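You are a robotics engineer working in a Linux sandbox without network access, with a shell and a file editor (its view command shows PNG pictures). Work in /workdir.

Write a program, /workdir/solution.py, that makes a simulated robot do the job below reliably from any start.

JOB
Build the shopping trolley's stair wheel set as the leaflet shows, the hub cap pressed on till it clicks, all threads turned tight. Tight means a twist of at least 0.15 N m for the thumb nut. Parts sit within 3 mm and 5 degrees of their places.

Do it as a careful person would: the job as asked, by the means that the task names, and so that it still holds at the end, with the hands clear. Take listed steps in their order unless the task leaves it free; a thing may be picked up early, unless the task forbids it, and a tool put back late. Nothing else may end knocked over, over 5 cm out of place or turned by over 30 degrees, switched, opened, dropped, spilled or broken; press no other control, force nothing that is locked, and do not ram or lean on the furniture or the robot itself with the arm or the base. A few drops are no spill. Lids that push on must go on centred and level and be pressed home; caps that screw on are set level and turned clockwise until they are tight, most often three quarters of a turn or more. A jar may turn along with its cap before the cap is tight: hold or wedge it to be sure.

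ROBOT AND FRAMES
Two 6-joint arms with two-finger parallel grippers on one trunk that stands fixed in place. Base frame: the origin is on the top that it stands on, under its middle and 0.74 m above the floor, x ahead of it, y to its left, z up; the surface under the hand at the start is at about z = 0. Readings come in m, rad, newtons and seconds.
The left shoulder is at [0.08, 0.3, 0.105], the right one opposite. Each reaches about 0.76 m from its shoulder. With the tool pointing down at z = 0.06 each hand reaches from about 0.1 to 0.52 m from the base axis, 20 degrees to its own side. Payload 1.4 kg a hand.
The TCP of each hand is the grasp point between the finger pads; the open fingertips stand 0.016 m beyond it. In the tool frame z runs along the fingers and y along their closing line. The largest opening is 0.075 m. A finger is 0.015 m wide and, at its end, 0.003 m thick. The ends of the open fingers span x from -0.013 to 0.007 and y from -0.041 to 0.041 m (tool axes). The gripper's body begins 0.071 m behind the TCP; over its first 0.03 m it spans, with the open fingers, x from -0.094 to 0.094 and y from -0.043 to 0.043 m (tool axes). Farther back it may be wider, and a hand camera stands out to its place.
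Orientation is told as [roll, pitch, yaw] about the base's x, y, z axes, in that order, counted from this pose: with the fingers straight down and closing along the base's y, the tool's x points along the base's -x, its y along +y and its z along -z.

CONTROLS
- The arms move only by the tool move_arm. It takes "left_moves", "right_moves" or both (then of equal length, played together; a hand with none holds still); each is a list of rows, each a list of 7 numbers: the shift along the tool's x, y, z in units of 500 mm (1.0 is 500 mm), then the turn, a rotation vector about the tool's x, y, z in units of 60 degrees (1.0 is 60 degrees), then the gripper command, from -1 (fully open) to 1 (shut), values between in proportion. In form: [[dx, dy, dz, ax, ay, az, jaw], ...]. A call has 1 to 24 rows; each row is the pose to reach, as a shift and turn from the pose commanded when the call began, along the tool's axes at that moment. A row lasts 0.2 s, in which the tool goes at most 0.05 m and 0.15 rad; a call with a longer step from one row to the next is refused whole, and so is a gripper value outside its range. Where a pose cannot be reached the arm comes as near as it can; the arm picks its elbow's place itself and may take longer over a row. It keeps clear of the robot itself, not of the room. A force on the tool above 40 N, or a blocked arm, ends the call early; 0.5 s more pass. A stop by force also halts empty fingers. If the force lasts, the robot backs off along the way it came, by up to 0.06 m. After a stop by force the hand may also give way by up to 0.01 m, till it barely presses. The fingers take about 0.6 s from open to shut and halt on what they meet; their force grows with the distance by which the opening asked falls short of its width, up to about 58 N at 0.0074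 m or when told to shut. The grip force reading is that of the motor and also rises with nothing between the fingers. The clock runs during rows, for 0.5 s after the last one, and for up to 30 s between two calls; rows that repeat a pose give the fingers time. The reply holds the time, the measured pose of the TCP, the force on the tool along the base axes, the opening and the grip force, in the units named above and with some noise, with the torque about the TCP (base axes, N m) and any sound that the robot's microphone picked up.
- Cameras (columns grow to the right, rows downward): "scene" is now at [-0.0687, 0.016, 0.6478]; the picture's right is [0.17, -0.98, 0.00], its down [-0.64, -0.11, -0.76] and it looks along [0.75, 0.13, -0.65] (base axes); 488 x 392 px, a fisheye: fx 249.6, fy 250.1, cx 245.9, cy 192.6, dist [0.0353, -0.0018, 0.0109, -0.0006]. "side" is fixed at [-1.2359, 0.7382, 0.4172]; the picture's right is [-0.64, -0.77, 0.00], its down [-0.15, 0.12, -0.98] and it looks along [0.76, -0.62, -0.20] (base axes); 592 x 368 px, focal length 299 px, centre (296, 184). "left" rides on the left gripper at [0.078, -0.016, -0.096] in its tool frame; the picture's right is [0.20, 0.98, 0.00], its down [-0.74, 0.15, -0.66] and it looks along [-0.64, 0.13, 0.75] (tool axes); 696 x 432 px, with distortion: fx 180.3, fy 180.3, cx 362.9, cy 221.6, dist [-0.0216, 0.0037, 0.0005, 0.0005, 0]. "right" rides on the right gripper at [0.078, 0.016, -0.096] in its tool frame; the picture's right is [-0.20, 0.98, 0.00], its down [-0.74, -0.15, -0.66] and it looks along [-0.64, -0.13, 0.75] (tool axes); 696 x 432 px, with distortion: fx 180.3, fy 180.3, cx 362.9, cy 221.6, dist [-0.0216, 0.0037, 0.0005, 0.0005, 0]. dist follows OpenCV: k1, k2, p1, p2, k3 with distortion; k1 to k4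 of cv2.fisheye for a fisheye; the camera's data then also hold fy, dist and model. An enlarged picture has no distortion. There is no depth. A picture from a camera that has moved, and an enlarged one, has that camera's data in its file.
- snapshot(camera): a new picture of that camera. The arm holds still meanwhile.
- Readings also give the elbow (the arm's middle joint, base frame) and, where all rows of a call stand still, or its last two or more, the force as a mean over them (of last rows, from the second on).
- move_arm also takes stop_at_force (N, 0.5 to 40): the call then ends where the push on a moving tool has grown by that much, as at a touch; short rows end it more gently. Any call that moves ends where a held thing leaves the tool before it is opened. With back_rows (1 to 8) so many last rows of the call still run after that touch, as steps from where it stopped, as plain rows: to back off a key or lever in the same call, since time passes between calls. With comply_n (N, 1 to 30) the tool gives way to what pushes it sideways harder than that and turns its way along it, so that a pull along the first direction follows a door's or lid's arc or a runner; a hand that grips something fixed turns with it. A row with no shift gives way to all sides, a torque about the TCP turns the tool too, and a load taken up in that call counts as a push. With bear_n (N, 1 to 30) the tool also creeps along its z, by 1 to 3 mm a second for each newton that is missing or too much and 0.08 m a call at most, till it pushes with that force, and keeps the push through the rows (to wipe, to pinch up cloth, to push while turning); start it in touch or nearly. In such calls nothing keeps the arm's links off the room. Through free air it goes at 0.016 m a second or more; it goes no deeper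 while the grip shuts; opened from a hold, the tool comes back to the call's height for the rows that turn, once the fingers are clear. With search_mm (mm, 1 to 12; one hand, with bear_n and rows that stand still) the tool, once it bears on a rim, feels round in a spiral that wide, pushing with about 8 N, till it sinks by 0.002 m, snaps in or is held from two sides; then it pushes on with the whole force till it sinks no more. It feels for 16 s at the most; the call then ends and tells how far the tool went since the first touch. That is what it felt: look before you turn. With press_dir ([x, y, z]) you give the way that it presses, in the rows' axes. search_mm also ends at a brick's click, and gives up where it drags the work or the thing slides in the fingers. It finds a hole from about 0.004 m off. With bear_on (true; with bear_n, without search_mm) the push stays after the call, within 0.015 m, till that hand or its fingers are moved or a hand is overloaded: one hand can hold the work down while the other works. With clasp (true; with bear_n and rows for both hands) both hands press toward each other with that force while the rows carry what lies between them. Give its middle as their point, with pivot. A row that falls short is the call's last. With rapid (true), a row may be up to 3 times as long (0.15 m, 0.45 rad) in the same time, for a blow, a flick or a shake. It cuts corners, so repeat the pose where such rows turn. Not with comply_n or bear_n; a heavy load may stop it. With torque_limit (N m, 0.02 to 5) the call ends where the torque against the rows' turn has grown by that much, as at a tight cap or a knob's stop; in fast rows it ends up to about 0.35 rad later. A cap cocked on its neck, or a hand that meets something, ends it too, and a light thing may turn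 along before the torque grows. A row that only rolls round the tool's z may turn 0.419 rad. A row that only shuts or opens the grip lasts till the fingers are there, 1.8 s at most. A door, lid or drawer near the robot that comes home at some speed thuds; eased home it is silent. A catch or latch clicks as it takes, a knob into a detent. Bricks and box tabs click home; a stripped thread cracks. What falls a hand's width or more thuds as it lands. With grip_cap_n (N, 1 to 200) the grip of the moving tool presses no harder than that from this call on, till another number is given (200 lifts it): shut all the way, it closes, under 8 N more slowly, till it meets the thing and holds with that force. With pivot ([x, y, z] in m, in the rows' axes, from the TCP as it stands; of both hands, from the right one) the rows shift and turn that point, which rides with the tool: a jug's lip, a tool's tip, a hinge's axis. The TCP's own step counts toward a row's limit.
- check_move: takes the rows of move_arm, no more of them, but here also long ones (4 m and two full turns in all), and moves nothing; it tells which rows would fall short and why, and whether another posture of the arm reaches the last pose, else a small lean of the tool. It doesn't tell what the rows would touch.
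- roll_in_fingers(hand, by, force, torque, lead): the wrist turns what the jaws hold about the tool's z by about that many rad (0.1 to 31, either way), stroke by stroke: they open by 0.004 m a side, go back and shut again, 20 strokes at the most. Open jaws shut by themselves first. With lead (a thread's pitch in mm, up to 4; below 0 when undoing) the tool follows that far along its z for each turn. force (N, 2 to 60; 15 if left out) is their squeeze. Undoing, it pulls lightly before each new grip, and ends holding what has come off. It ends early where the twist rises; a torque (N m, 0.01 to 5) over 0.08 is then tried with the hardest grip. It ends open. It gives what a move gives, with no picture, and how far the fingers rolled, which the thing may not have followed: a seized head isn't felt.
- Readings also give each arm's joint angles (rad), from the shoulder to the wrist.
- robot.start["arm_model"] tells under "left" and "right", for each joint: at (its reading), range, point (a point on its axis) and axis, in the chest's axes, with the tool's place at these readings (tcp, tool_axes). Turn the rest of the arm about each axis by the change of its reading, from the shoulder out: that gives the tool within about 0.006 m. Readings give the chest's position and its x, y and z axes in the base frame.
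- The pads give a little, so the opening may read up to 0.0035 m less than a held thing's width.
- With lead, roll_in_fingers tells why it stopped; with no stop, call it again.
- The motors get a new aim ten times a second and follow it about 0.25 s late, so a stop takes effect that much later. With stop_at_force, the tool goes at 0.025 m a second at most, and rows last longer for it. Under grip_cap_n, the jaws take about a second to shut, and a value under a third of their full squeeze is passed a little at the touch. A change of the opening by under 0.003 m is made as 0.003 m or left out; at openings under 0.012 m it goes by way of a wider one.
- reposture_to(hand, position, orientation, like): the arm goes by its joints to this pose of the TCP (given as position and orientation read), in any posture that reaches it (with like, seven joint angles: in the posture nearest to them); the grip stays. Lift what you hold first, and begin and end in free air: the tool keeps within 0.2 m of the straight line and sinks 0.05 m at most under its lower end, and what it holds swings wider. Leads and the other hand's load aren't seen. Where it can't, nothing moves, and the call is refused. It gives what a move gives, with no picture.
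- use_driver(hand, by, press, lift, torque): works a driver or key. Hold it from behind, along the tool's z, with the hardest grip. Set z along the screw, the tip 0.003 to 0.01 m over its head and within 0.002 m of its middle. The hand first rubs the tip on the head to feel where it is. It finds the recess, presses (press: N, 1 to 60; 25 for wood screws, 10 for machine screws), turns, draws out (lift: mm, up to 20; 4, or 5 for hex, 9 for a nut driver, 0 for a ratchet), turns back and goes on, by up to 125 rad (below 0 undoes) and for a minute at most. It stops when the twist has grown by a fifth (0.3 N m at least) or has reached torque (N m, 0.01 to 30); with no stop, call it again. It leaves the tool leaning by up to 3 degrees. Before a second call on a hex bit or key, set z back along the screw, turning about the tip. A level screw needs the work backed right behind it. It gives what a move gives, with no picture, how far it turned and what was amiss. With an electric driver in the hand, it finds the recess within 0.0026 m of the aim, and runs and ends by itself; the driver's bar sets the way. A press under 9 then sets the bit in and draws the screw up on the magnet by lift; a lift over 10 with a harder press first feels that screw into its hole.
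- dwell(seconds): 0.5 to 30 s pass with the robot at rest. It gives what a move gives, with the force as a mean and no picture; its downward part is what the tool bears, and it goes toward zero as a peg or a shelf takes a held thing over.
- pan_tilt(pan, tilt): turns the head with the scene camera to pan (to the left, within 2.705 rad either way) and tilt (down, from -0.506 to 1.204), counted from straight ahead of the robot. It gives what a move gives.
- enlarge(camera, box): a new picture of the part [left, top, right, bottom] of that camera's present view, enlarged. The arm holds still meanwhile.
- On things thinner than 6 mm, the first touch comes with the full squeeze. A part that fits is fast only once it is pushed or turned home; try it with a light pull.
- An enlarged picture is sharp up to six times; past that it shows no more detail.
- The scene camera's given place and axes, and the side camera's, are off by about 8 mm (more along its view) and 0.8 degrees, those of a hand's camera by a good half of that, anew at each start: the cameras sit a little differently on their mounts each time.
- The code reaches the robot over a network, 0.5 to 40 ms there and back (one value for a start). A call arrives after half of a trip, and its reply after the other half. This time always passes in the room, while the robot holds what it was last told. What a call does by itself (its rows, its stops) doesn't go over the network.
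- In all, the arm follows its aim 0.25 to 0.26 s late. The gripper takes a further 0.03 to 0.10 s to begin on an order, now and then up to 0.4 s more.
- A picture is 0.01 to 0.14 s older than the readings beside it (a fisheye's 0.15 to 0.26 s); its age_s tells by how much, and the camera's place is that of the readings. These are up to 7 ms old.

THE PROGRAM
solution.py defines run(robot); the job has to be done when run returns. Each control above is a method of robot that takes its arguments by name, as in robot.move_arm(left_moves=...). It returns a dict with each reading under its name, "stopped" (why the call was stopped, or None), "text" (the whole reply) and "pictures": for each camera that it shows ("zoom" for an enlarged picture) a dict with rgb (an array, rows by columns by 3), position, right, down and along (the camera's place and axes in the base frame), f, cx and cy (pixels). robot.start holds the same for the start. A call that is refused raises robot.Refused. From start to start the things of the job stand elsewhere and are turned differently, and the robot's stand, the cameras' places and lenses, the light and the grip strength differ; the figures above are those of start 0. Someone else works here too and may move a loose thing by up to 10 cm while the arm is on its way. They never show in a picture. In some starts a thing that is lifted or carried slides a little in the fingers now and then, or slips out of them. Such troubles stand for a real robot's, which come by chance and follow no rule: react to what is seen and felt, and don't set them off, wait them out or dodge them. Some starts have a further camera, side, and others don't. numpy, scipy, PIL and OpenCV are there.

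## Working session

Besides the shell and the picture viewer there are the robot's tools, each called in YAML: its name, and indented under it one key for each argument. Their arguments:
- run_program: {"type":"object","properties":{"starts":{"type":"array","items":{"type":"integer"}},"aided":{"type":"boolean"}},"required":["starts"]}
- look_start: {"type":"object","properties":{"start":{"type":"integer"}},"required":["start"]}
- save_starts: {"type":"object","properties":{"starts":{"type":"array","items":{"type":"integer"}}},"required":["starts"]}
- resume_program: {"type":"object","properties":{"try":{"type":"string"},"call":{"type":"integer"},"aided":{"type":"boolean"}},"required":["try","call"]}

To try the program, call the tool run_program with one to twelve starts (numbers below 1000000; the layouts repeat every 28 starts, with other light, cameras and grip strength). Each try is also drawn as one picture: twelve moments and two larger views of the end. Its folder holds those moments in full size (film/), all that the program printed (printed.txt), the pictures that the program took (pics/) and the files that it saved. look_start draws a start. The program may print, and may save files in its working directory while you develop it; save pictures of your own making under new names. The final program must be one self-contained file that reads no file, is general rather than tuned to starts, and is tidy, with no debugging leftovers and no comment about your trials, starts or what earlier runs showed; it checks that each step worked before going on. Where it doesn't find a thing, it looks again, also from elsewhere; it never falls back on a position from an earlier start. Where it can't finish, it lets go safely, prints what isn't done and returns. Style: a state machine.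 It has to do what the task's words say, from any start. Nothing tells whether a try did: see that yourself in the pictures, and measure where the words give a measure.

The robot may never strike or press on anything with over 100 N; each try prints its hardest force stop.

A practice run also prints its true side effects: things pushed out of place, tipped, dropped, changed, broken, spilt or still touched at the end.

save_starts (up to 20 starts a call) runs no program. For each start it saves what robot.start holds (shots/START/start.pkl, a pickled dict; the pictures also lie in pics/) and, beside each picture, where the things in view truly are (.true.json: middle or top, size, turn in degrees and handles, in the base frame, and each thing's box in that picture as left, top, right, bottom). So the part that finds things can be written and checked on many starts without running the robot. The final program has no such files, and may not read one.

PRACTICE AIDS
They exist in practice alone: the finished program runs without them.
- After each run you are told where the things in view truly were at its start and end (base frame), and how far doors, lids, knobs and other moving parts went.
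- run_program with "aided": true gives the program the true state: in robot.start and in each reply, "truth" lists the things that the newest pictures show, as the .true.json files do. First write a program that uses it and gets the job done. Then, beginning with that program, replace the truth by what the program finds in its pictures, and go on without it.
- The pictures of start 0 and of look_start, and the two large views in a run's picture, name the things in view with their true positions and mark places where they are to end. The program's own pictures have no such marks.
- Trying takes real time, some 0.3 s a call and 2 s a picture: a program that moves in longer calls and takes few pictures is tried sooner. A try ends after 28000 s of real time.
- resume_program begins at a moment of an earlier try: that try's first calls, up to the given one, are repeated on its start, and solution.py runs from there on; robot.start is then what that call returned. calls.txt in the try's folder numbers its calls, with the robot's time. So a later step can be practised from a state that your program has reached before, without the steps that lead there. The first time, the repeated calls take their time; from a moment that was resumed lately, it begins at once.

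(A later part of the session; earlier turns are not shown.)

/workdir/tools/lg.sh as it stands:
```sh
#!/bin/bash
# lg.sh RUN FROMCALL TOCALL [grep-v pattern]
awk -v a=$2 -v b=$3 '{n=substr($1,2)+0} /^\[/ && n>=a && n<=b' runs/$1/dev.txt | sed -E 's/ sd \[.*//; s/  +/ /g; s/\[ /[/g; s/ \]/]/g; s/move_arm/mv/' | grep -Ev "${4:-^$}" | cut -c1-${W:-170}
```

```bash
cd /workdir; W=200 tools/lg.sh 037_start151 228 720 'check_move' | head -120; awk '{print $2,$3}' runs/037_start151/calls.txt | head -3; grep -c check_move runs/037_start151/calls.txt
```

```text
[228 245s] mv 5 [192.4 148.6 57.] F [-0.1, -0.1, 0.7] M [0.04, 0.03, -0.03] w 31.8 0.1 
[229 246s] mv 2 [192.4 148.6 57.] F [0.0, 0.0, 0.5] M [0.0, 0.02, -0.04] w 31.8 0.0 
[230 247s] mv 2 [191.3 150.7 54.5] F [-0.6, -1.1, 0.1] M [0.05, 0.02, -0.02] w 31.8 0.0 
[231 248s] mv 2 [191.2 149.7 54.3] F [1.5, -0.9, -0.9] M [-0.02, -0.01, -0.05] w 31.8 0.1 
[232 249s] mv 2 [192.1 148.8 55.1] F [-1.0, 0.2, -0.4] M [-0.02, -0.02, -0.01] w 31.8 0.0 
[233 250s] mv 1 {'grip_cap_n': 50} [192. 148.6 55.1] F [-0.2, -0.6, 0.2] M [-0.01, 0.04, -0.01] w 12.9 52.7 
[234 252s] mv 9 [191.7 149. 87.] F [-0.3, 1.0, -1.3] M [-0.06, -0.04, 0.0] w 12.9 53.3 
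[235 252s] fit 91 sight_held<grasp match 0.96 n 49 step [0.6 0.1 -0.14 0.17 0.1 0.]
[235 252s] held [1.43 0. 40.13 -75.86 -163.04 0.] moved [0.65 0. -0.14]
[235 252s] STATE bring brass bush
[236 254s] mv 5 [195.6 149. 103.7] F [-4.2, 1.2, -1.9] M [0.06, -0.06, 0.04] w 12.9 52.7 
[237 255s] mv 1 [196.1 149.1 103.7] F [-0.4, -0.6, 0.1] M [0.01, -0.04, 0.04] w 38.8 0.1 
[238 256s] mv 1 [195.6 148.6 103.8] F [-0.3, 0.7, 0.1] M [0.01, -0.01, -0.01] w 0.0 40.4 
[238 256s] PRINT In 'bring': DEV DROP.
[238 256s] STATE recover brass bush
[239 257s] mv 2 [195.8 148.5 103.7] F [-0.2, 0.3, 0.0] M [0.03, -0.03, 0.0] w 0.0 40.3 
[240 258s] mv 2 [195.8 148.1 103.8] F [-0.8, 0.1, 0.0] M [0.0, -0.03, 0.0] w 0.0 41.0 
[241 259s] mv 1 [195.9 148.1 103.8] F [-0.3, 0.0, 0.2] M [-0.02, 0.05, 0.0] w 14.0 0.1 
[242 260s] mv 5 [195.6 148.6 128.2] F [0.6, 0.3, -0.4] M [-0.02, -0.02, -0.04] w 14.0 0.1 
[243 261s] mv 2 [384.8 -298.5 425.2] F [-0.3, 0.3, -0.8] M [0.01, 0.0, 0.05] w 74.9 0.1 
[243 261s] STATE choose brass bush
[243 261s] STATE search 
[244 263s] mv 5 [198.4 151.1 130.1] F [0.3, 0.2, -1.0] M [-0.01, 0.0, 0.0] w 74.5 0.0 
[246 263s] fit 92 detect<search match 0.47 n 35 step [-17.64 14.27 11.57 -0.21 0.19 -0.]
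[246 263s] fit 93 detect<search match 0.87 n 45 step [-5.18 -4.75 -7.98 -0.06 0.29 12.18]
[246 263s] fit 94 detect<search match 0.48 n 28 step [0.2 7.19 3.72 -0.01 -0.06 -4.92]
[246 263s] fit 95 detect<search match 0.66 n 38 step [-5.21 -0.53 7.11 -0.03 0.21 8.34]
[246 263s] fit 96 detect<search match 0.56 n 32 step [-0.1 12.04 -0.04 0.05 -0.41 7.47]
[246 263s] fit 97 detect<search match 0.53 n 31 step [-3.93 7.42 4.15 -0.01 0.25 1.43]
[246 263s] fit 98 detect<search match 0.35 n 26 step [-7.12 2.07 1.21 -0.02 0.11 0.]
[246 263s] fit 99 detect<search match 0.92 n 69 step [0.73 -4.77 1.07 -0.05 -0.13 -0.]
[246 263s] fit 100 detect<search match 0.86 n 59 step [-1.02 -0.36 0.4 -0. 0.27 0.26]
[246 263s] fit 101 detect<search match 0.51 n 35 step [2.97 -4.96 2.99 -0.01 -0.03 -11.26]
[246 263s] fit 102 detect<search match 0.46 n 26 step [-0.97 0.21 7.35 0.01 -0.21 3.8]
[246 263s] fit 103 detect<search match 0.41 n 24 step [-1.6 1.29 0.02 0.05 -0.46 6.06]
[246 263s] fit 104 detect<search match 0.48 n 36 step [-2.81 -0.66 -6.19 0.03 0.25 -7.52]
[246 263s] leads [('brass', 'T(20,-4,0.0|z12 y-82)'), ('falle', 'T(20,-4,3.0|z-3 y-72)'), ('falle', 'T(20,-3,3.0|z-3 y-72)')]
[246 263s] STATE choose 
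[246 263s] STATE verify 
[246 263s] STATE choose 
[246 263s] STATE verify 
[248 265s] mv 3 [223.3 166.4 130.] F [-0.8, 1.6, -0.6] M [0.0, 0.0, -0.04] w 74.5 0.0 
[249 265s] fit 105 sight<verify match 0.88 n 59 step [1.07 -0.63 -0.17 0. 1.26 -0.04]
[249 265s] fit 106 sight<verify match 0.49 n 34 step [-1.61 -2.77 -6.65 0. 0.13 0.21]
[250 265s] fit 107 sight<verify match 0.90 n 60 step [-0.1 -0.11 -0.24 0. 1.22 -0.05]
[250 265s] fit 108 sight<verify match 0.48 n 32 step [-1.93 -1.28 -3.37 0. 0.83 0.29]
[250 265s] verified True fallen brass bush T(20,-3,2.8|z-3 y-72)
[250 265s] STATE choose 
[250 265s] STATE approach brass bush
[253 267s] mv 6 [200.3 103. 93.2] F [1.7, -1.5, 1.8] M [0.03, 0.05, -0.03] w 31.8 0.0 
[254 267s] fit 109 sight<sight_twice match 0.48 n 36 step [-0.45 -0.64 0.01 0.08 -0.01 -0.]
[254 267s] fit 110 sight<sight_twice match 0.89 n 67 step [-1.46 -0.59 0.02 -0.15 0.11 0.]
[255 268s] mv 2 [199.1 102.6 79.2] F [0.3, 0.4, 0.4] M [-0.03, 0.02, -0.05] w 31.8 0.1 
[256 269s] mv 2 [197.8 102. 76.6] F [0.3, 0.1, 0.0] M [0.02, 0.0, -0.03] w 31.8 0.0 
[257 269s] fit 111 sight<sight_twice match 0.56 n 42 step [-0.26 -0.28 0.06 -0.03 0.06 0.]
[257 269s] fit 112 sight<sight_twice match 0.96 n 72 step [0.25 -0.01 0.08 -0.17 0.16 -0.]
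[257 269s] part T(20,-5,0.1|z12 y-82) grip 0.30505569994953474 0.0
[257 269s] STATE grasp brass bush
[258 271s] mv 4 [198.2 101.9 58.2] F [-1.0, -0.2, 1.3] M [0.02, 0.02, -0.02] w 31.8 0.0 
[259 272s] mv 2 [198.1 102.3 55.9] F [-1.0, -0.8, 1.1] M [0.04, 0.02, 0.02] w 31.8 0.1 
[260 273s] mv 1 {'grip_cap_n': 50} [197.8 102.5 54.5] F [-1.8, 2.4, -0.2] M [-0.08, 0.0, 0.04] w 12.6 53.2 
[261 275s] mv 9 [197.8 102.4 85.5] F [0.7, 0.3, -0.3] M [-0.05, 0.0, 0.01] w 12.6 52.8 
[262 275s] fit 113 sight_held<grasp match 1.00 n 50 step [0.39 -0.11 0.14 0.01 0.2 0.]
[262 275s] held [0.13 -0.11 39.72 -58.69 -170.02 -0.34] moved [0.49 -0.11 0.14]
[262 275s] STATE bring brass bush
[263 275s] check: left hand would fall short: row 4 (row 4: the arm would meet the robot's body; short by 0.021 m and 0.0 rad; no clear posture reaches the last pose from here; it does with the tool t
[265 279s] mv 18 [207.7 351.3 118.6] F [1.0, -0.6, -0.2] M [0.0, 0.02, 0.03] w 12.6 53.8 
[266 279s] fit 114 sight_held<bring match 0.98 n 49 step [0.26 -0.03 -0.07 -0.11 0.03 0.]
[266 279s] held [0.2 -0.05 39.6 -58.72 -170.1 -0.2] moved [0.27 0.02 -0.06]
[267 279s] fit 115 sight<sight_twice match 0.90 n 447 step [-0.12 0.27 0.24 -0.08 0.05 0.32]
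[267 279s] STATE align brass bush
[267 279s] foot [0.16 -0.92 76.19 0.11 0.04 0.11] push -0.2
[267 279s] foot [0.16 -0.92 76.19 0.11 0.04 0.11] push -0.2
[268 281s] mv 3 [206.1 351.5 112.] F [0.7, 0.0, -0.2] M [0.02, 0.03, 0.03] w 12.6 53.3 
[269 281s] fit 116 sight<sight_twice match 0.93 n 450 step [0.07 0.21 0.17 -0.04 0.04 0.]
[269 281s] foot [-0.22 0.65 69.65 0.11 0.03 0.11] push -0.2
[269 281s] foot [-0.22 0.65 69.65 0.11 0.03 0.11] push -0.2
[270 282s] mv 2 [206.6 351.4 109.6] F [0.2, 0.1, 0.4] M [0.0, 0.06, 0.01] w 12.6 52.8 
[271 282s] fit 117 sight<sight_twice match 0.93 n 445 step [0.09 -0.62 0.22 -0.07 0.06 -0.05]
[271 282s] foot [0.27 0.44 67.23 0.07 -0.01 0.11] push 0.4
[272 282s] fit 118 sight_held<align match 0.96 n 48 step [0.1 0. -0.03 -0.05 0.04 0.]
[272 282s] held [0.22 -0.03 39.6 -58.71 -170.08 -0.17] moved [0.12 0.03 -0.03]
[272 282s] foot [0.23 0.5 67.25 0.11 -0.01 0.11] push 0.4
[272 282s] STATE enter brass bush
[272 282s] foot [0.23 0.5 67.25 0.11 -0.01 0.11] push 0.4
[272 282s] foot [0.23 0.5 67.25 0.11 -0.01 0.11] push 0.4
[273 283s] mv 2 [205.6 351. 106.8] F [0.9, 0.6, 0.5] M [-0.01, 0.04, 0.04] w 12.6 53.2 
[273 283s] foot [-0.53 1.36 64.38 0.23 0.11 -0.01] push 0.5
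[273 283s] foot [-0.53 1.36 64.38 0.23 0.11 -0.01] push 0.5
[274 284s] mv 2 [206.8 351. 103.5] F [2.6, 1.5, 1.4] M [-0.01, 0.01, -0.01] w 12.6 53.5 
[274 284s] foot [-0.1 0.1 61.2 0.04 -0.09 -0.12] push 1.4
[274 284s] foot [-0.1 0.1 61.2 0.04 -0.09 -0.12] push 1.4
[275 285s] mv 2 [206.8 351.5 102.2] F [0.4, 1.0, 1.3] M [-0.05, -0.01, -0.01] w 12.6 53.5 
[275 285s] foot [0.39 0.18 59.92 -0.09 -0.06 -0.] push 1.3
[275 285s] foot [0.39 0.18 59.92 -0.09 -0.06 -0.] push 1.3
[275 285s] STATE push_home brass bush
[275 285s] foot [0.39 0.18 59.92 -0.09 -0.06 -0.] push 1.3
[275 285s] foot [0.39 0.18 59.92 -0.09 -0.06 -0.] push 1.3
[276 286s] mv 3 [206.9 351.1 94.2] F [0.2, 1.3, 0.3] M [0.0, 0.04, -0.01] w 12.6 52.9 
[276 286s] foot [0.05 -0.1 51.96 -0.13 -0.11 -0.12] push 0.3
[276 286s] foot [0.05 -0.1 51.96 -0.13 -0.11 -0.12] push 0.3
[277 287s] mv 3 [207. 350.5 86.] F [0.2, 0.3, 1.0] M [0.0, 0.02, -0.02] w 12.6 53.0 
[277 287s] foot [-0.43 -0.48 43.83 -0.21 -0.18 -0.11] push 1.0
[277 287s] foot [-0.43 -0.48 43.83 -0.21 -0.18 -0.11] push 1.0
[278 288s] mv 3 [207. 351.6 78.2] F [0.0, -0.6, 0.8] M [0.02, 0.01, -0.02] w 12.6 53.5 
[278 288s] foot [0.52 0.03 35.94 -0.02 0.03 0.11] push 0.8
[278 288s] foot [0.52 0.03 35.94 -0.02 0.03 0.11] push 0.8
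[279 290s] mv 3 [206.8 351.2 69.7] F [1.0, 0.1, 0.6] M [0.01, 0.06, 0.0] w 12.6 53.2 
[279 290s] foot [0.02 0.1 27.42 0.06 0.1 -0.01] push 0.6
[279 290s] foot [0.02 0.1 27.42 0.06 0.1 -0.01] push 0.6
[280 291s] mv 3 [206.3 351.4 62.8] F [1.3, -1.0, -0.5] M [-0.01, 0.03, 0.03] w 12.6 53.0 
[280 291s] foot [0.14 0.59 20.52 -0.01 0.01 0.11] push -0.5
[280 291s] foot [0.14 0.59 20.52 -0.01 0.01 0.11] push -0.5
[281 292s] mv 3 [206.7 351.1 53.9] F [0.4, -0.2, -0.2] M [0.02, 0.03, -0.03] w 12.6 53.1 
[281 292s] foot [-0.08 0.01 11.66 -0.09 -0.05 0.11] push -0.2
[281 292s] foot [-0.08 0.01 11.66 -0.09 -0.05 0.11] push -0.2
[282 293s] mv 2 [206.7 350.9 49.9] F [-0.1, 0.6, 0.5] M [-0.02, 0.04, -0.01] w 12.6 52.8 
[282 293s] foot [-0.28 -0.01 7.66 -0.02 0.03 0.11] push 0.5
[282 293s] foot [-0.28 -0.01 7.66 -0.02 0.03 0.11] push 0.5
[283 294s] mv 2 [206.7 350.8 49.2] F [0.8, 1.6, 5.6] M [-0.01, -0.11, 0.01] w 12.6 53.3 
3.6 s
7.2 s
8.4 s
413
```

```bash
cd /workdir; W=260 tools/lg.sh 037_start151 288 720 ' foot ' | awk 'BEGIN{c=0} /check:/{c++; if(c%40==1) print; next} {print}' | head -90
```

```text
[288 298s] mv 1 [206.2 351.1 49.4] F [1.0, -0.6, 0.2] M [0.01, 0.02, -0.03] w 25.5 0.1 
[289 300s] mv 5 [205.2 350.6 74.9] F [-0.3, -0.1, -0.7] M [-0.01, -0.03, 0.03] w 25.5 0.0 
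[289 300s] STATE inspect brass bush
[290 300s] fit 119 sight<sight_twice match 0.91 n 489 step [-0.94 0.38 0.14 -0.02 0.14 0.51]
[290 300s] fit 120 sight_seated<inspect match 0.91 n 53 step [0.05 -0.05 -0.12 -0.07 0.15 -0.]
[290 300s] SITS brass bush [0.05 -0.05 0.04 -0.07 0.15 -0.] T(17,-2,0.2|z7 y-9)
[290 300s] STATE choose brass bush
[290 300s] STATE approach fallen brass bush
[292 306s] mv 24 [248.8 146. 107.2] F [-3.0, 1.8, -0.7] M [0.05, 0.11, 0.08] w 31.8 0.1 
[293 307s] mv 4 [249.3 144.9 54.] F [1.3, -1.4, 0.1] M [0.06, 0.03, 0.02] w 31.8 0.0 
[294 307s] fit 121 sight<sight_twice match 0.86 n 59 step [0.29 0.76 1.5 0. -1.92 0.46]
[294 307s] fit 122 sight<sight_twice match 0.84 n 58 step [-5.16 -0.63 -9.16 0. -2.92 0.54]
[295 308s] mv 2 [248.3 144.9 40.] F [0.5, -0.4, 0.6] M [0.02, 0.01, 0.01] w 31.8 0.0 
[296 308s] fit 123 sight<sight_twice match 0.97 n 67 step [0.02 0.16 0.34 -0. 0.23 -0.32]
[296 308s] fit 124 sight<sight_twice match 0.91 n 63 step [-5.4 -1.16 -9.38 0. -2.69 0.24]
[296 308s] part T(20,-3,3.3|z-3 y-72) grip 3.844820243178355 0.0
[296 308s] STATE grasp fallen brass bush
[297 310s] mv 5 [249.4 143.4 21.4] F [0.0, 0.2, 0.4] M [0.0, 0.01, -0.02] w 31.8 0.1 
[298 311s] mv 2 [249.1 143.8 18.2] F [2.1, -1.2, 1.0] M [0.09, 0.03, -0.04] w 31.8 0.0 
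[299 312s] mv 2 [249.5 144.6 18.4] F [0.2, -0.7, -0.3] M [0.0, 0.0, 0.03] w 31.8 0.0 
[300 313s] mv 1 {'grip_cap_n': 50} [249.1 144.9 18.4] F [0.9, -0.2, 0.9] M [0.01, 0.02, 0.0] w 12.9 52.6 
[301 315s] mv 9 [248.4 145.7 49.] F [-0.3, -0.3, -1.5] M [0.01, -0.06, -0.02] w 12.9 53.2 
[302 315s] fit 125 sight_held<grasp match 0.96 n 44 step [0.57 0.02 0.59 0. -0.02 0.18]
[302 315s] held [1.26 0.02 16.12 179.89 0.27 0.54] moved [0.56 0.02 0.59]
[302 315s] STATE bring fallen brass bush
[302 315s] STATE stand_up fallen brass bush
[306 315s] check: left hand would fall short: row 1, 2, 3, 4 (row 1: joint 6 at its end (1 is at the shoulder); short by 0.176 m and 1.833 rad; another posture of the arm reaches the last pose)
[457 315s] check: left hand would fall short: row 1, 2, 3, 4 (row 1: the arm would meet the robot's body; short by 0.055 m and 0.541 rad; no clear posture reaches the last pose from here; it does with the tool turned b
[548 315s] check: left hand would fall short: row 1, 2, 3, 4 (row 1: joint 6 at its end (1 is at the shoulder); short by 0.181 m and 1.065 rad; another posture of the arm reaches the last pose)
[591 332s] mv 9 [249.4 144.8 34.3] F [0.1, -0.3, 0.0] M [0.0, 0.03, 0.02] w 12.9 52.9 
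[592 333s] mv 4 [249. 144.6 23.7] F [0.5, 0.1, 1.1] M [0.01, -0.01, 0.01] w 12.9 53.2 
[593 334s] mv 2 [248.5 145.4 20.2] F [-0.5, 0.5, 0.9] M [0.01, 0.03, 0.03] w 12.9 52.6 
[594 335s] mv 2 [248.2 145.7 18.5] F [0.2, 0.1, 1.0] M [-0.01, 0.03, -0.01] w 12.9 53.1 
[594 335s] set down [1.39 0.62 -0.26 0. 0.02 -0.11] push 1.0
[595 336s] mv 1 [248.3 145.9 18.5] F [1.4, -3.5, 0.8] M [0.0, 0.01, 0.04] w 31.8 0.1 
[596 338s] mv 7 [248. 146. 59.5] F [0.4, 0.1, -0.5] M [-0.05, -0.03, 0.01] w 31.8 0.1 
[596 338s] STATE choose fallen brass bush
[596 338s] STATE approach fallen brass bush
[598 340s] mv 8 [248.8 145.3 54.2] F [-0.8, -0.1, 1.3] M [0.01, 0.03, -0.01] w 31.8 0.1 
[599 340s] fit 126 sight<sight_twice match 0.88 n 61 step [2.22 0.02 1.54 0. -2.02 0.17]
[599 340s] fit 127 sight<sight_twice match 0.84 n 58 step [-3.29 -1.31 -9.06 -0. -3.05 0.19]
[600 342s] mv 2 [247.5 147. 39.8] F [0.4, 0.1, -0.6] M [0.05, 0.0, -0.02] w 31.8 0.0 
[601 343s] mv 2 [247.3 146.8 38.3] F [-0.7, 0.8, 0.6] M [0.0, 0.02, 0.01] w 31.8 0.0 
[602 344s] mv 2 [249.3 145.3 38.8] F [-0.4, 1.9, -0.7] M [0.0, -0.01, 0.01] w 31.8 0.1 
[603 344s] fit 128 sight<sight_twice match 0.96 n 66 step [0.32 0.04 0.17 -0. 0.28 -0.25]
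[603 344s] fit 129 sight<sight_twice match 0.83 n 57 step [-5.63 -1.38 -10.37 0. -1.49 -0.09]
[603 344s] part T(20,-3,3.2|z-3 y-72) grip 3.8412089694802574 0.0
[603 344s] STATE grasp fallen brass bush
[604 345s] mv 5 [247.9 145.5 19.6] F [-1.7, 1.0, 0.2] M [0.01, -0.01, 0.05] w 31.8 0.0 
[605 346s] mv 2 [248.2 145.5 18.8] F [-0.8, 0.0, 0.5] M [0.02, 0.04, 0.01] w 31.8 0.1 
[606 347s] mv 2 [248.8 145.8 18.7] F [0.2, 0.1, 0.0] M [0.03, -0.01, 0.0] w 31.8 0.1 
[607 348s] mv 1 {'grip_cap_n': 50} [249. 146. 18.7] F [-1.2, 0.4, 0.6] M [0.02, 0.04, 0.02] w 12.9 52.7 
[608 350s] mv 9 [247.7 146.7 49.6] F [-0.3, 0.5, -0.9] M [-0.02, -0.01, -0.03] w 12.9 53.0 
[609 350s] fit 130 sight_held<grasp match 0.98 n 45 step [0.42 0.01 0.54 0. 0.03 0.2]
[609 350s] held [1.48 0.01 16.54 179.91 0.16 0.36] moved [0.43 0.01 0.54]
[609 350s] STATE bring fallen brass bush
[609 350s] STATE stand_up fallen brass bush
[684 350s] check: left hand would fall short: row 2, 3, 4 (row 2: the arm would meet the robot's body; short by 0.058 m and 0.0 rad; no clear posture reaches the last pose from here)
[700 350s] Traceback (most recent call last):
[700 350s] cpu 62.518637434 real 674.2965815067291 calls 701
```

```bash
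cd /workdir; awk '{n=substr($1,2)+0} n>=303 && n<=590' runs/037_start151/dev.txt | grep check: | sed -E 's/^\[[0-9]+ [0-9]+s\] //; s/short by [0-9.]+ m and [0-9.]+ rad//' | cut -c1-150 | sort | uniq -c | sort -rn | head -12; cat src/40_arm.py
```

```text
     49   check: left hand would fall short: row 1, 2, 3, 4 (row 1: joint 6 at its end (1 is at the shoulder); ; another posture of the arm reaches the last p
     14   check: left hand would fall short: row 1, 2, 3, 4 (row 1: the arm would meet the robot's body; ; another posture of the arm reaches the last pose)
     12   check: left hand would fall short: row 1, 2, 3, 4 (row 1: the arm would meet the robot's body; ; no clear posture reaches the last pose from here; i
     11   check: left hand would fall short: row 3, 4 (row 3: the arm would meet the robot's body; ; no clear posture reaches the last pose from here; it does
      9   check: left hand would fall short: row 2, 3, 4 (row 2: the arm would meet the robot's body; ; no clear posture reaches the last pose from here; it d
      3   check: left hand would fall short: row 1, 2, 3, 4 (row 1: the arm would meet the robot's body; ; no clear posture reaches the last pose from here)
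      2   check: left hand would fall short: row 2, 3, 4 (row 2: the arm would meet the robot's body; ; no clear posture reaches the last pose from here)
      2   check: left hand would fall short: row 2, 3, 4 (row 2: the arm would meet the robot's body; ; another posture of the arm reaches the last pose)
      1   check: left hand would fall short: row 4 (row 4: the arm would meet the robot's body; ; no clear posture reaches the last pose from here; it does wi
      1   check: left hand would fall short: row 3, 4 (row 3: the arm would meet the robot's body; ; another posture of the arm reaches the last pose)
      1   check: left hand would fall short: row 1 (row 1: joint 4 at its end (1 is at the shoulder); ; another posture of the arm reaches the last pose)
# ---------------------------------------------------------------------------------------------
# The robot
# ---------------------------------------------------------------------------------------------

class Rig:
    """The robot, with its latest readings and its cameras."""

    def __init__(self, robot):
        self.robot, self.readings, self.clicked = robot, robot.start, False
        self.lenses = {name: dict(data, size=np.array(np.shape(data["rgb"])[1::-1]), rgb=None)
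                       for name, data in robot.start["pictures"].items()}
        self.arms = [Arm(self, hand) for hand in ("left", "right")]

    def call(self, control, **arguments):
        try:
            reply = getattr(self.robot, control)(**arguments)
        except self.robot.Refused as refusal:
            raise Trouble(f"{control} was refused: {refusal}") from refusal
        if "left_position" in reply:
            self.readings = reply
        heard = reply["text"].partition("heard:")[2]
        self.clicked = self.clicked or "snap" in heard or "click" in heard
        if reply.get("stopped"):    # a stop sets both aims to where the hands are
            for arm in self.arms:
                arm.aim, arm.adrift = arm.read, False
        return reply

    def enlarge(self, camera, directions):
        """An enlarged picture that takes in these directions (camera axes), as far as it can."""
        lens = self.lenses[camera]
        aside = norm(directions[:, :2], axis=1, keepdims=True) + 1e-9
        angle = np.minimum(np.arctan2(aside, directions[:, 2:]), 1.15)
        radius = angle if lens.get("model") == "fisheye" else np.tan(angle)
        radius = radius * (1 + lens["dist"][0] * radius ** 2 + lens["dist"][1] * radius ** 4)
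        pixels = directions[:, :2] / aside * radius * lens["f"] + (lens["cx"], lens["cy"])
        low, high = np.clip([pixels.min(0), pixels.max(0)], 0, lens["size"])
        shape = lens["size"] if camera != "scene" else np.full(2, lens["size"].min())
        half = shape / 2 * np.clip(((high - low) / shape).max(), 1 / 6, 1)
        middle = np.clip((low + high) / 2, half, lens["size"] - half)
        box = [int(round(value)) for value in np.r_[middle - half, middle + half]]
        return self.call("enlarge", camera=camera, box=box)["pictures"]["zoom"]

    def scan(self):
        """Pictures of the head camera that cover the table between them."""
        pictures = []
        for pan, tilt in [(1.3, 0.78), (0.65, 0.78), (0, 0.78), (-0.65, 0.78), (-1.3, 0.78),
                          (-0.9, 1.13), (0, 1.13), (0.9, 1.13)]:
            self.call("pan_tilt", pan=pan, tilt=tilt)
            data = self.enlarge("scene", np.array([(-0.34, 0, 1), (0.34, 0, 1)]))
            pictures.append(Picture(data, camera_frame(data)))
        return pictures


Sighting = namedtuple("Sighting", "joints read thing seen doubt")
Sighting.__doc__ = """A thing on the table as the hand's camera saw it, for the calibration."""


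class Arm:
    """One arm. Poses are true ones, unless named 'read': as the motors tell them."""
    USED = [0, 1, 3, 4, 5, 6]
    STIFFNESS = np.array([80, 80, 80, 10, 10, 6.5])     # N m per rad
    OPEN = 75.0
    CRUISE = 128.0
    # The errors: six joint offsets, the base's tilt about x and y, the shoulder's sag with reach,
    # and an offset of the tool.
    ERROR_MEAN = np.r_[np.zeros(7), -0.9 * DEG, np.zeros(7)]
    ERROR_SPREAD = np.r_[np.array([2.5, 2, 3, 3, 3, 3, 0.4, 0.4, 0.3]) * DEG, 1, 1, 1,
                         np.full(3, 0.25 * DEG)]
    START_SPREAD = np.array([4, 8, 4])      # they nearly cancel at the place where the tool starts

    def __init__(self, rig, hand):
        self.rig, self.hand = rig, hand
        start = rig.readings
        model, chest = start["arm_model"][hand], np.eye(4)
        chest[:3, :3] = np.array(start["chest axes"]).T
        chest[:3, 3] = 1000 * np.array(start["chest position"])
        self.zero = np.array(model["at"])[self.USED]
        self.limits = np.array(model["range"])[self.USED].T
        self.points = carry(chest, 1000 * np.array(model["point"])[self.USED])
        self.axes = np.array(model["axis"])[self.USED] @ chest[:3, :3].T
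        self.axes /= norm(self.axes, axis=1, keepdims=True)
        self.tool_at_zero = chest @ frame(1000 * np.array(model["tcp"]), Rotation.from_matrix(
            np.array(model["tool_axes"]).T).as_rotvec())
        self.base = self.points[0, :2]
        self.read_mount = inv(self.read) @ camera_frame(start["pictures"][hand])
        self.mount = self.read_mount
        self.error, self.sightings = self.ERROR_MEAN, []
        self.misfit = 0.0       # by how many standard deviations the sightings disagree
        self.mounted = self.calibrated = False
        self.aim, self.asked_opening = self.read, self.OPEN
        self.adrift = False     # whether the aim is only roughly known

    # -- readings

    def reading(self, name):
        return np.array(self.rig.readings[f"{self.hand}_{name}"], float)

    @property
    def read(self):
        spin = Rotation.from_euler("xyz", self.reading("orientation")).as_rotvec()
        return frame(1000 * self.reading("position"), spin) @ FINGERS_DOWN

    @property
    def joints(self):
        return self.reading("joint angles")[self.USED]

    @property
    def opening(self):
        return 1000 * float(self.reading("gripper_width"))

    @property
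    def tool(self):
        return self.correction(self.joints) @ self.read

    @property
    def push(self):
        """How hard the tool presses down. It grows by about 0.8 N for each mm that the aim sinks
        under a tool that is held up."""
        return self.reading("wrist_force")[2]

    @property
    def twist(self):
        """How hard the tool turns clockwise, friction included."""
        return self.reading("ft_torque")[2]

    # -- kinematics

    def chain(self, joints):
        """The tool's frame, and the frames of the links."""
        turns = frame(spin=self.axes * (joints - self.zero)[:, None])
        turns[:, :3, 3] = self.points - np.einsum("kij,kj->ki", turns[:, :3, :3], self.points)
        links = [HOME]
        for turn in turns:
            links.append(links[-1] @ turn)
        return links[-1] @ self.tool_at_zero, np.array(links[:-1])

    def correction(self, joints, error=None):
        """What turns the read pose into the true one, at these joint angles."""
        error = self.error if error is None else error
        read = self.chain(joints)[0]
        bent = joints + error[:6]
        bent[1] += error[8] * (norm(read[:2, 3] - self.base) - 280) / 100
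        foot = frame(self.points[0])
        return (foot @ frame(spin=(error[6], error[7], 0)) @ inv(foot) @ self.chain(bent)[0]
                @ offset(error[9:]) @ inv(read))

    def slopes(self, joints):
        """The tool's frame, and how it shifts and turns with each joint."""
        tool, links = self.chain(joints)
        axes = np.einsum("kij,kj->ki", links[:, :3, :3], self.axes)
        points = np.einsum("kij,kj->ki", links[:, :3, :3], self.points) + links[:, :3, 3]
        return tool, np.cross(axes, tool[:3, 3] - points), axes

    def solve(self, read, joints=None):
        """The joint angles that come nearest to a read pose, and by how many mm they miss it."""
        if joints is None:
            joints = np.array([heading(read[:2, 3] - self.base) * self.axes[0, 2],
                               0.3, 1.6, 1.2, np.pi / 2, 0])
        for _ in range(40):
            tool, shifts, turns = self.slopes(joints)
            miss = np.r_[read[:3, 3] - tool[:3, 3], 200 * offset_of(read @ inv(tool))[3:]]
            if norm(miss) < 0.02:
                break
            slope = np.c_[shifts, 200 * turns].T
            change = np.linalg.solve(slope.T @ slope + 20 * np.eye(6), slope.T @ miss)
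            change *= min(1, 0.5 / np.abs(change).max())
            joints = np.clip(joints + change, self.limits[0] + 0.03, self.limits[1] - 0.03)
        return joints, norm(miss)

    def read_for(self, pose):
        """The read pose at which the tool truly stands at this pose, with its joint angles and
        by how much they miss."""
        read, joints = pose, None
        for _ in range(3):
            joints, miss = self.solve(read, joints)
            read = inv(self.correction(joints)) @ pose
        return read, joints, miss

    def reaches(self, pose):
        _, joints, miss = self.read_for(pose)
        return miss < 0.5 and joints[2] > 0.45

    def accepts(self, poses):
        """Asks the robot whether the arm gets to these poses without meeting the robot itself."""
        rows = self.rows_for([self.read_for(pose)[0] for pose in poses])
        return "every row" in self.rig.call("check_move", **{f"{self.hand}_moves": rows})["text"]

    def bearing(self, pose):
        return heading(pose[:2, 3] - self.base)

    # -- moving

    def rows_for(self, reads):
        units = np.r_[[500] * 3, [np.pi / 3] * 3]
        jaw = float(np.clip(1 - 2 * self.asked_opening / self.OPEN, -1, 1))
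        return [[*(offset_of(inv(self.aim) @ read) / units).round(7).tolist(), jaw]
                for read in reads]

    def play(self, reads, **options):
        """Runs through read poses, one a row."""
        for first in range(0, len(reads), 24):
            part = reads[first:first + 24]
            reply = self.rig.call("move_arm", **{f"{self.hand}_moves": self.rows_for(part)},
                                  **options)
            if reply["stopped"]:
                raise Trouble(reply["stopped"])
            if "out of reach" in reply["text"]:
                self.aim = raised(self.read, -self.push / 0.8 if self.push > 6 else 0)
                self.adrift = True
                raise Trouble(f"the place is out of the {self.hand} arm's reach")
            self.aim = part[-1]

    @staticmethod
    def paced(way, pace):
        """Rows along a way of poses, at most pace mm apart, starting and ending gently."""
        steps = [offset_of(inv(a) @ b) for a, b in zip(way, way[1:])]
        marks = np.cumsum([0] + [max(norm(s[:3]) / pace, norm(s[3:]) / 0.11, 1e-6) for s in steps])
        count = int(np.ceil(1.25 * marks[-1]))
        share = np.arange(1, count + 1) / count
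        share -= 0.25 * np.sin(2 * np.pi * share) / (2 * np.pi)
        places = np.interp(share * marks[-1], marks, np.arange(len(way)))
        legs = np.minimum(places.astype(int), len(way) - 2)
        return [between(way[leg], way[leg + 1], place - leg) for leg, place in zip(legs, places)]

    def move(self, pose, pace=20.0, **options):
        """Goes straight to a pose."""
        read = self.read_for(pose)[0]
        self.play(self.paced([self.aim, read], pace) + [read], **options)

    def aloft(self, pose):
        """The pose at cruising height above this one, leaning outward if the reach needs it."""
        high = raised(pose, max(0.0, self.CRUISE - pose[2, 3]))
        outward = (pose[:2, 3] - self.base) / norm(pose[:2, 3] - self.base)
        for lean in np.arange(0, 50, 4) * DEG:
            leaning = high.copy()
            leaning[:3, :3] = (frame(spin=lean * np.cross((*outward, 0), (0, 0, 1))) @ high)[:3, :3]
            if self.reaches(leaning):
                return leaning
        return high

    def lookout(self, place):
        """A pose near the arm's base from which the hand's camera sees a place."""
        distance = norm(place[:2] - self.base)
        out = np.clip(distance - 30, 180, 320)
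        lean = max(0.0, np.arctan2(distance - out + 80, 224) - 28 * DEG)
        return self.aloft(frame((*self.base, 0), (0, 0, heading(place[:2] - self.base)))
                          @ tool_pose((out, 0, self.CRUISE), 0, lean))

    def travel(self, goal):
        """Rises to cruising height, goes over by the joints and sinks to the goal."""
        first, last = (self.read_for(self.aloft(end))[1]
                       for end in (self.correction(self.joints) @ self.aim, goal))
        way = [self.aloft(self.correction(joints) @ self.chain(joints)[0])
               for joints in np.linspace(first, last, 2 + int(4 * np.abs(last - first).max()))]
        reads = [self.read_for(pose)[0] for pose in way + [goal]]
        self.play(self.paced([self.aim] + reads, 30.0) + reads[-1:])
        if norm(self.tool[:3, 3] - goal[:3, 3]) > 15 and not self.adrift:
            raise Trouble(f"the {self.hand} hand did not get to its place")

    def nudge(self, pose, gain=1.0, sink=0.0):
        """Shifts the aim by what the tool still lacks to a pose, since soft joints trail it, and
        lowers it by sink."""
        read, wanted = self.read, inv(self.correction(self.joints)) @ pose
        aim = raised(self.aim @ offset(gain * offset_of(inv(read) @ wanted)), -sink)
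        self.play(self.paced([self.aim, aim], 6.0) + [aim])

    def settle(self, pose, within=0.5, tries=6):
        """Nudges the tool in free air until it stands at a pose."""
        for _ in range(tries):
            if self.push > 12:
                raise Trouble(f"something is in the {self.hand} hand's way")
            lack = pose[:3, 3] - self.tool[:3, 3]
            turn = norm(offset_of(inv(self.tool) @ pose)[3:])
            if norm(lack[:2]) < within and abs(lack[2]) < 1.5 * within and turn < 0.5 * DEG:
                break
            self.nudge(pose, 0.9)

    def relieve(self):
        """Takes the push off the tool."""
        for _ in range(2):
            self.play(self.paced([self.aim, self.read], 8.0) + [self.read])

    def press(self, force):
        """Adds this force to the push of a tool that is held up. The aim is shifted the way that
        the soft joints give, so that nothing pushes sideways."""
        tool, shifts, _ = self.slopes(self.joints)
        bent = self.joints - shifts[:, 2] * force / 1000 / self.STIFFNESS
        aim = self.chain(bent)[0] @ inv(tool) @ self.aim
        self.play(self.paced([self.aim, aim], 6.0) + [aim])

    def rise(self, height):
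        self.move(raised(self.tool, height), 10.0)

    def park(self, inward=0.0, height=340.0):
        """Draws the hand back and up, swung by this angle toward the other arm. An aim that is
        adrift is set anew there."""
        bearing = -inward * np.sign(self.base[1])
        self.travel(frame((*self.base, 0), (0, 0, bearing))
                    @ tool_pose((320, 0, height), 0, 65 * DEG))
        if self.adrift:
            aim, self.adrift = self.read, False
            self.rig.call("reposture_to", hand=self.hand,
                          position=self.reading("position").tolist(),
                          orientation=self.reading("orientation").tolist(),
                          like=self.reading("joint angles").tolist())
            self.aim = aim

    def grips(self, width):
        """Whether the opening is that for a part of this width; the pads give a little."""
        return abs(self.opening - width + 1) < 4

    def jaws(self, opening, **options):
        self.asked_opening = opening
        self.play([self.aim], **options)

    # -- seeing

    def look(self, points, border=6.0):
        """An enlarged picture of these points and of the border round them."""
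        local = carry(inv(self.tool @ self.mount), points)
        corners = border * np.array([(-1, -1, 0), (-1, 1, 0), (1, -1, 0), (1, 1, 0)])
        data = self.rig.enlarge(self.hand, (local[:, None] + corners).reshape(-1, 3))
        read = camera_frame(data) @ inv(self.read_mount)
        picture = Picture(data, self.correction(self.joints) @ read @ self.mount)
        picture.read, picture.tool = read, picture.camera @ inv(self.mount)
        picture.fingers = [(Fingers(self.opening), picture.tool)]
        return picture

    def calibrate_mount(self):
        """Finds where the camera truly sits, from the open fingers. Tells whether it did."""
        picture = self.look(carry(self.tool, [(7, y, z) for y in (-55, 55) for z in (15, -30)]), 10)
        picture.camera = self.read_mount
        found = fit([picture], [(Fingers(self.opening), HOME)], HOME,
                    [8, 8, 8, 0.3 * DEG, 0.3 * DEG, 0.3 * DEG], [12, 12, 16, 0, 0, 0],
                    pivot=self.read_mount)
        if found.match < 0.6:
            return False
        self.mount = inv(found.pose) @ self.read_mount
        return True

    def calibrate_joints(self, leeway):
        """Fits the arm's errors so that all sightings of a thing show it at one place on the
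        table, within about leeway mm of where it was thought to be."""
        play = np.diag(np.square(np.r_[0.35, 0.35, 0.3, np.array([0.15, 0.15, 0.1]) * DEG]))
        weights = [inv(np.linalg.cholesky(one.doubt + play)) for one in self.sightings]
        things = list(dict.fromkeys(one.thing for one in self.sightings))
        groups = [things.index(one.thing) for one in self.sightings]
        count = len(self.error)

        def poses(values):
            return [thing.pose @ frame((x, y, 0), (0, 0, yaw * DEG))
                    for thing, (x, y, yaw) in zip(things, values[count:].reshape(-1, 3))]

        def misses(values):
            error, places = self.ERROR_MEAN + values[:count] * self.ERROR_SPREAD, poses(values)
            at_start = self.correction(self.zero, error) @ self.tool_at_zero - self.tool_at_zero
            return np.concatenate([values[:count], values[count:] / leeway,
                                   at_start[:3, 3] / self.START_SPREAD] + [
                weight @ offset_of(inv(places[group]) @ self.correction(one.joints, error)
                                   @ one.read @ self.mount @ one.seen)
                for one, weight, group in zip(self.sightings, weights, groups)])

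        start = np.r_[(self.error - self.ERROR_MEAN) / self.ERROR_SPREAD, np.zeros(3 * len(things))]
        result = least_squares(misses, start, loss="soft_l1", f_scale=3, max_nfev=15)
        self.error = self.ERROR_MEAN + result.x[:count] * self.ERROR_SPREAD
        self.misfit = np.sqrt(np.mean(result.fun[len(start):] ** 2))
        for thing, pose in zip(things, poses(result.x)):
            thing.pose = pose
        log("calibration", self.misfit, self.error[:9] / DEG)
```

```bash
cd /workdir; sed -n '300,306p' runs/037_start151/calls.txt | cut -c1-600; cat tools/x_drop1.py; cat tools/x_done.py
```

```text
300 312.6 s move_arm
301 315.0 s move_arm
302 315.0 s enlarge
303 315.2 s check_move
304 315.2 s check_move
305 315.2 s check_move
306 315.3 s check_move
# dev only: let one tube fall on purpose, to practise picking it up
_bring = Job.bring; _dropped = []
def bring(self):
    kind = self.part.kind
    rng = np.random.default_rng(int(abs(self.arm.zero[1] * 1e5 + self.arm.zero[2] * 1e6)))
    which = rng.choice([0, 1, 2, 2, 3, 3]); done = 12 - len(self.todo)
    if not _dropped and done == which:
        _dropped.append(kind); a = rng.uniform(0, 7); arm = self.arm
        pose = frame(rng.uniform(3, 25) * np.array([np.cos(a), np.sin(a), 0]) + (0, 0, rng.uniform(10, 35))) @ arm.tool @ frame(spin=(rng.choice([-.25, .25]), rng.uniform(-.1, .25), 0))
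        arm.move(pose if arm.reaches(pose) else raised(arm.tool, 5), 10.0); arm.jaws(kind.width + 25); arm.jaws(0)
        raise Trouble("DEV DROP")
    return _bring(self)
Job.bring = bring
_choose = Job.choose
def choose(self):
    if _dropped and not any(t.kind.lies or t.kind.stand and not t.on_peg for t in self.loose) and not self.missing() and self.todo[0][0] is TROLLEY_WHEEL: log("DEV STOP"); return None
    return _choose(self)
Job.choose = choose
_print = print
def print(*a):
    if not str(a[0]).startswith("Not done") or "bush" in a[0] or "spacer" in a[0]: _print(*a)
Job.width = 0.0
DEV_BUDGET = 700; DEV_MINUTES = 50
_dropped.append(1)
```

```bash
cd /workdir; cat tools/build.py; sed -n 1,200p tools/devtail.py 2>/dev/null | cut -c1-220; ls tools
```

```text
"""build.py final | dev [extra.py ...] [--resume RUN CALL]"""
import sys,glob,base64,pickle,zlib,os
os.chdir('/workdir')
src=''.join(open(f).read() for f in sorted(glob.glob('src/*.py')))
open('core.py','w').write(''.join(l for l in src.splitlines(True) if not l.lstrip().startswith('log(')))
a=sys.argv[1:]
if a and a[0]=='final': open('solution.py','w').write(''.join(l for l in src.splitlines(True) if not l.lstrip().startswith('log(')).rstrip()+'\n')
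elif a:
    out=src.replace('state = state()','state = _dev_step(self, state)')+open('tools/devtail.py').read(); state='None'
    if '--resume' in a:
        i=a.index('--resume'); ck=pickle.load(open(a[i+1]+'/ckpt.pkl','rb')); state=repr(base64.b64encode(ck[int(a[i+2])]).decode()); a=a[:i]
    out+=f'\nRESUME={state}\n'
    for f in a[1:]: out+='\n'+open(f).read()
    open('solution.py','w').write(out)
    compile(out,'solution.py','exec')

# ======================= DEV TAIL =======================
import pickle, io, base64, zlib, time, builtins, traceback, sys
np.set_printoptions(precision=2, suppress=True, linewidth=220)
_LOG = open("dev.txt", "w")
class _D: n = 0; t = 0.0; truth = {}; ck = {}; pics = 0; job = None; save = True; last = None
def log(*a): builtins.print(f"[{_D.n} {_D.t:.0f}s]", *a, file=_LOG, flush=True)
def print(*a): log("PRINT", *a); builtins.print(*a)
def six(p): return offset_of(p) * [1, 1, 1, 1 / DEG, 1 / DEG, 1 / DEG]
class _Spent(BaseException): pass
DEV_BUDGET = 1600; DEV_MINUTES = 100; _T0 = time.time(); _D.used = 0
class _Proxy:
    def __init__(s, robot): s.r = robot; s.start = robot.start; s.Refused = robot.Refused
    def __getattr__(s, name):
        def call(**k):
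            _D.used += 1
            if _D.used > DEV_BUDGET or time.time() - _T0 > 60 * DEV_MINUTES: raise _Spent("dev budget spent")
            _D.n += 1
            try: r = getattr(s.r, name)(**k)
            except s.Refused as e: log("REFUSED", name, e); raise
            _D.t = r.get("t", _D.t); _D.last = r
            if r.get("pictures") and "truth" in r: _D.truth = r["truth"]
            if name == "check_move":
                if "every row" not in r["text"]: log("  check:", r["text"][:200].replace("\n", " | "))
            elif "left_position" in r:
                h = k.get("hand") or ("right" if "right_moves" in k else "left")
                o = {a: b for a, b in k.items() if not a.endswith("_moves")}
                rows = k.get(h + "_moves")
                extra = [l for l in r["text"].split("\n") if l and "joints allow" not in l and not l.startswith(("t:", "left_", "right_", "chest", "head", "truth"))]
                log("   ", name, len(rows) if rows else "", o or "", np.array(r[h + "_position"]) * 1000, "F", r[h + "_wrist_force"], "M", r[h + "_ft_torque"], "w", round(r[h + "_gripper_width"] * 1000, 1), r[h + "_grip_
            return r
        return call
def _overlay(p, body, pose, hiders):
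    im = np.ascontiguousarray(np.clip(p.rgb[..., ::-1], 0, 255).astype(np.uint8))
    P, Tn = visible_edges(placed(body, pose), p.eye, hiders); ok = p.shows(p.project(P)); P, Tn = P[ok], Tn[ok]
    if len(P):
        uv = p.project(P); sc = p.scale(P.mean(0)); g, w = p.nearest_edges(uv, p.normals(P, Tn), max(2, 0.4 * sc))
        for a, gg, ww in zip(uv, g, w): cv2.circle(im, tuple(np.round(a * 16).astype(int)), 18, (0, 255, 0) if ww > 0.3 and abs(gg) < max(1, 0.2 * sc) else (255, 0, 255), -1, cv2.LINE_AA, 4)
    return im
_fit = fit
_FITS = []
def fit(pictures, body, guess, spread, reach=None, pivot=None, hiders=()):
    r = _fit(pictures, body, guess, spread, reach, pivot, hiders)
    pv = guess if pivot is None else pivot
    who = sys._getframe(1).f_code.co_name + "<" + sys._getframe(2).f_code.co_name
    if _D.save and hasattr(pictures[0], "read"):
        _D.pics += 1
        log("  fit", _D.pics, who, "match %.2f n %d" % (r.match, r.count), "step", six(inv(pv) @ r.pose @ inv(guess) @ pv), "sd", np.sqrt(np.diag(r.doubt)) * [1, 1, 1, 57, 57, 57])
        cv2.imwrite(f"fit{_D.pics:03d}_c{_D.n}.jpg", _overlay(pictures[0], body, r.pose, hiders), [cv2.IMWRITE_JPEG_QUALITY, 80])
        _FITS.append(dict(k=_D.pics, call=_D.n, who=who, camera=pictures[0].camera, body=body, guess=guess, spread=spread, reach=reach, pivot=pivot, hiders=hiders, pose=r.pose, tool=getattr(pictures[0], "tool", None)))
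    return r
class _Pk(pickle.Pickler):
    def persistent_id(s, o):
        if isinstance(o, _Proxy): return "@robot"
        return s.names.get(id(o))
def _dumps(o):
    b = io.BytesIO(); p = _Pk(b); G = globals()
    p.names = {id(v): k for k, v in G.items() if not k.startswith("_") and (isinstance(v, (Kind, Lathe)) or isinstance(v, type) and v.__module__ == Kind.__module__)}
    p.dump(o); return zlib.compress(b.getvalue())
def _loads(b, robot):
    u = pickle.Unpickler(io.BytesIO(zlib.decompress(b)))
    class U(pickle.Unpickler):
        def persistent_load(s, k): return robot if k == "@robot" else globals()[k]
    return U(io.BytesIO(zlib.decompress(b))).load()
def _dev_step(self, state):
    keep = self.rig.readings
    self.rig.readings = {k: v for k, v in keep.items() if k not in ("pictures", "truth")}
    if state.__name__ not in ("verify", "align", "enter"): _D.ck[_D.n] = _dumps((self, state.__name__, _D.n))
    self.rig.readings = keep
    if state.__name__ == globals().get("STOP_AT"): raise _Spent("stop")
    log("STATE", state.__name__, self.part.kind.name if getattr(self, "part", None) else "")
    return state()
_NAMES = {"axle plate": AXLE_PLATE, "spacer tube": SPACER_TUBE, "brass bush": BRASS_BUSH, "trolley wheel": TROLLEY_WHEEL, "outer plate": OUTER_PLATE, "thumb nut": THUMB_NUT, "hub cap": HUB_CAP}
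def truth_things(truth):
    out = []
    for t in truth:
        k = _NAMES.get(t["name"])
        if k:
            c = 1000 * np.array(t["centre"]); yaw = (t["yaw"] + 90) * DEG
            if not k.round: c[:2] -= 15 * np.array([np.cos(yaw), np.sin(yaw)])
            out.append(Thing(k, frame((c[0], c[1], 1000 * t["foot_top_z"][0]), (0, 0, yaw))))
    return out
def truth_of(job, thing):
    pose = job.axle.pose @ thing.pose if job.axle and thing in job.axle.carried else thing.pose
    same = [t for t in truth_things(_D.truth) if t.kind is thing.kind.standing]
    if not same: return "T?"
    t = min(same, key=lambda t: apart(t.pose, pose)); d = pose[:3, 3] - t.pose[:3, 3]
    return "T(%.0f,%.0f,%.1f|z%.0f y%.0f)" % (*d, t.pose[2, 3], heading(t.pose[:, 0]) / DEG)
def show_truth(*names):
    for t in _D.truth:
        if t["name"] in names: log("  TRUTH", t["name"], t["centre"], "yaw", t["yaw"], "tilt", t["tilt"], t["foot_top_z"])
def run(robot):
    P = _Proxy(robot); _D.truth = robot.start.get("truth", [])
    try:
        if RESUME:
            job, name, _D.n = _loads(base64.b64decode(RESUME), P); job.rig.readings = robot.start if "left_position" in robot.start else job.rig.readings
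            _D.job = job; job.run(getattr(job, globals().get("RESUME_STATE", name)))
        else:
            _D.job = job = Job(P); job.run(job.survey)
    except (Exception, _Spent):
        log(traceback.format_exc()); builtins.print(traceback.format_exc()[-900:])
    finally:
        pickle.dump(_D.ck, open("ckpt.pkl", "wb")); open("fits.bin", "wb").write(_dumps(_FITS))
        log("cpu", time.process_time(), "real", time.time() - _T0, "calls", _D.used)
brief.sh
build.py
cal0.py
devbase.py
devtail.py
dv.py
fing.py
geo.py
kin.py
layouts.py
ld.py
lf.sh
lg.sh
lint.py
mont.py
solution_031.py
sub.py
tiles.py
tune.py
x_done.py
x_drop.py
x_drop1.py
x_truth.py
```

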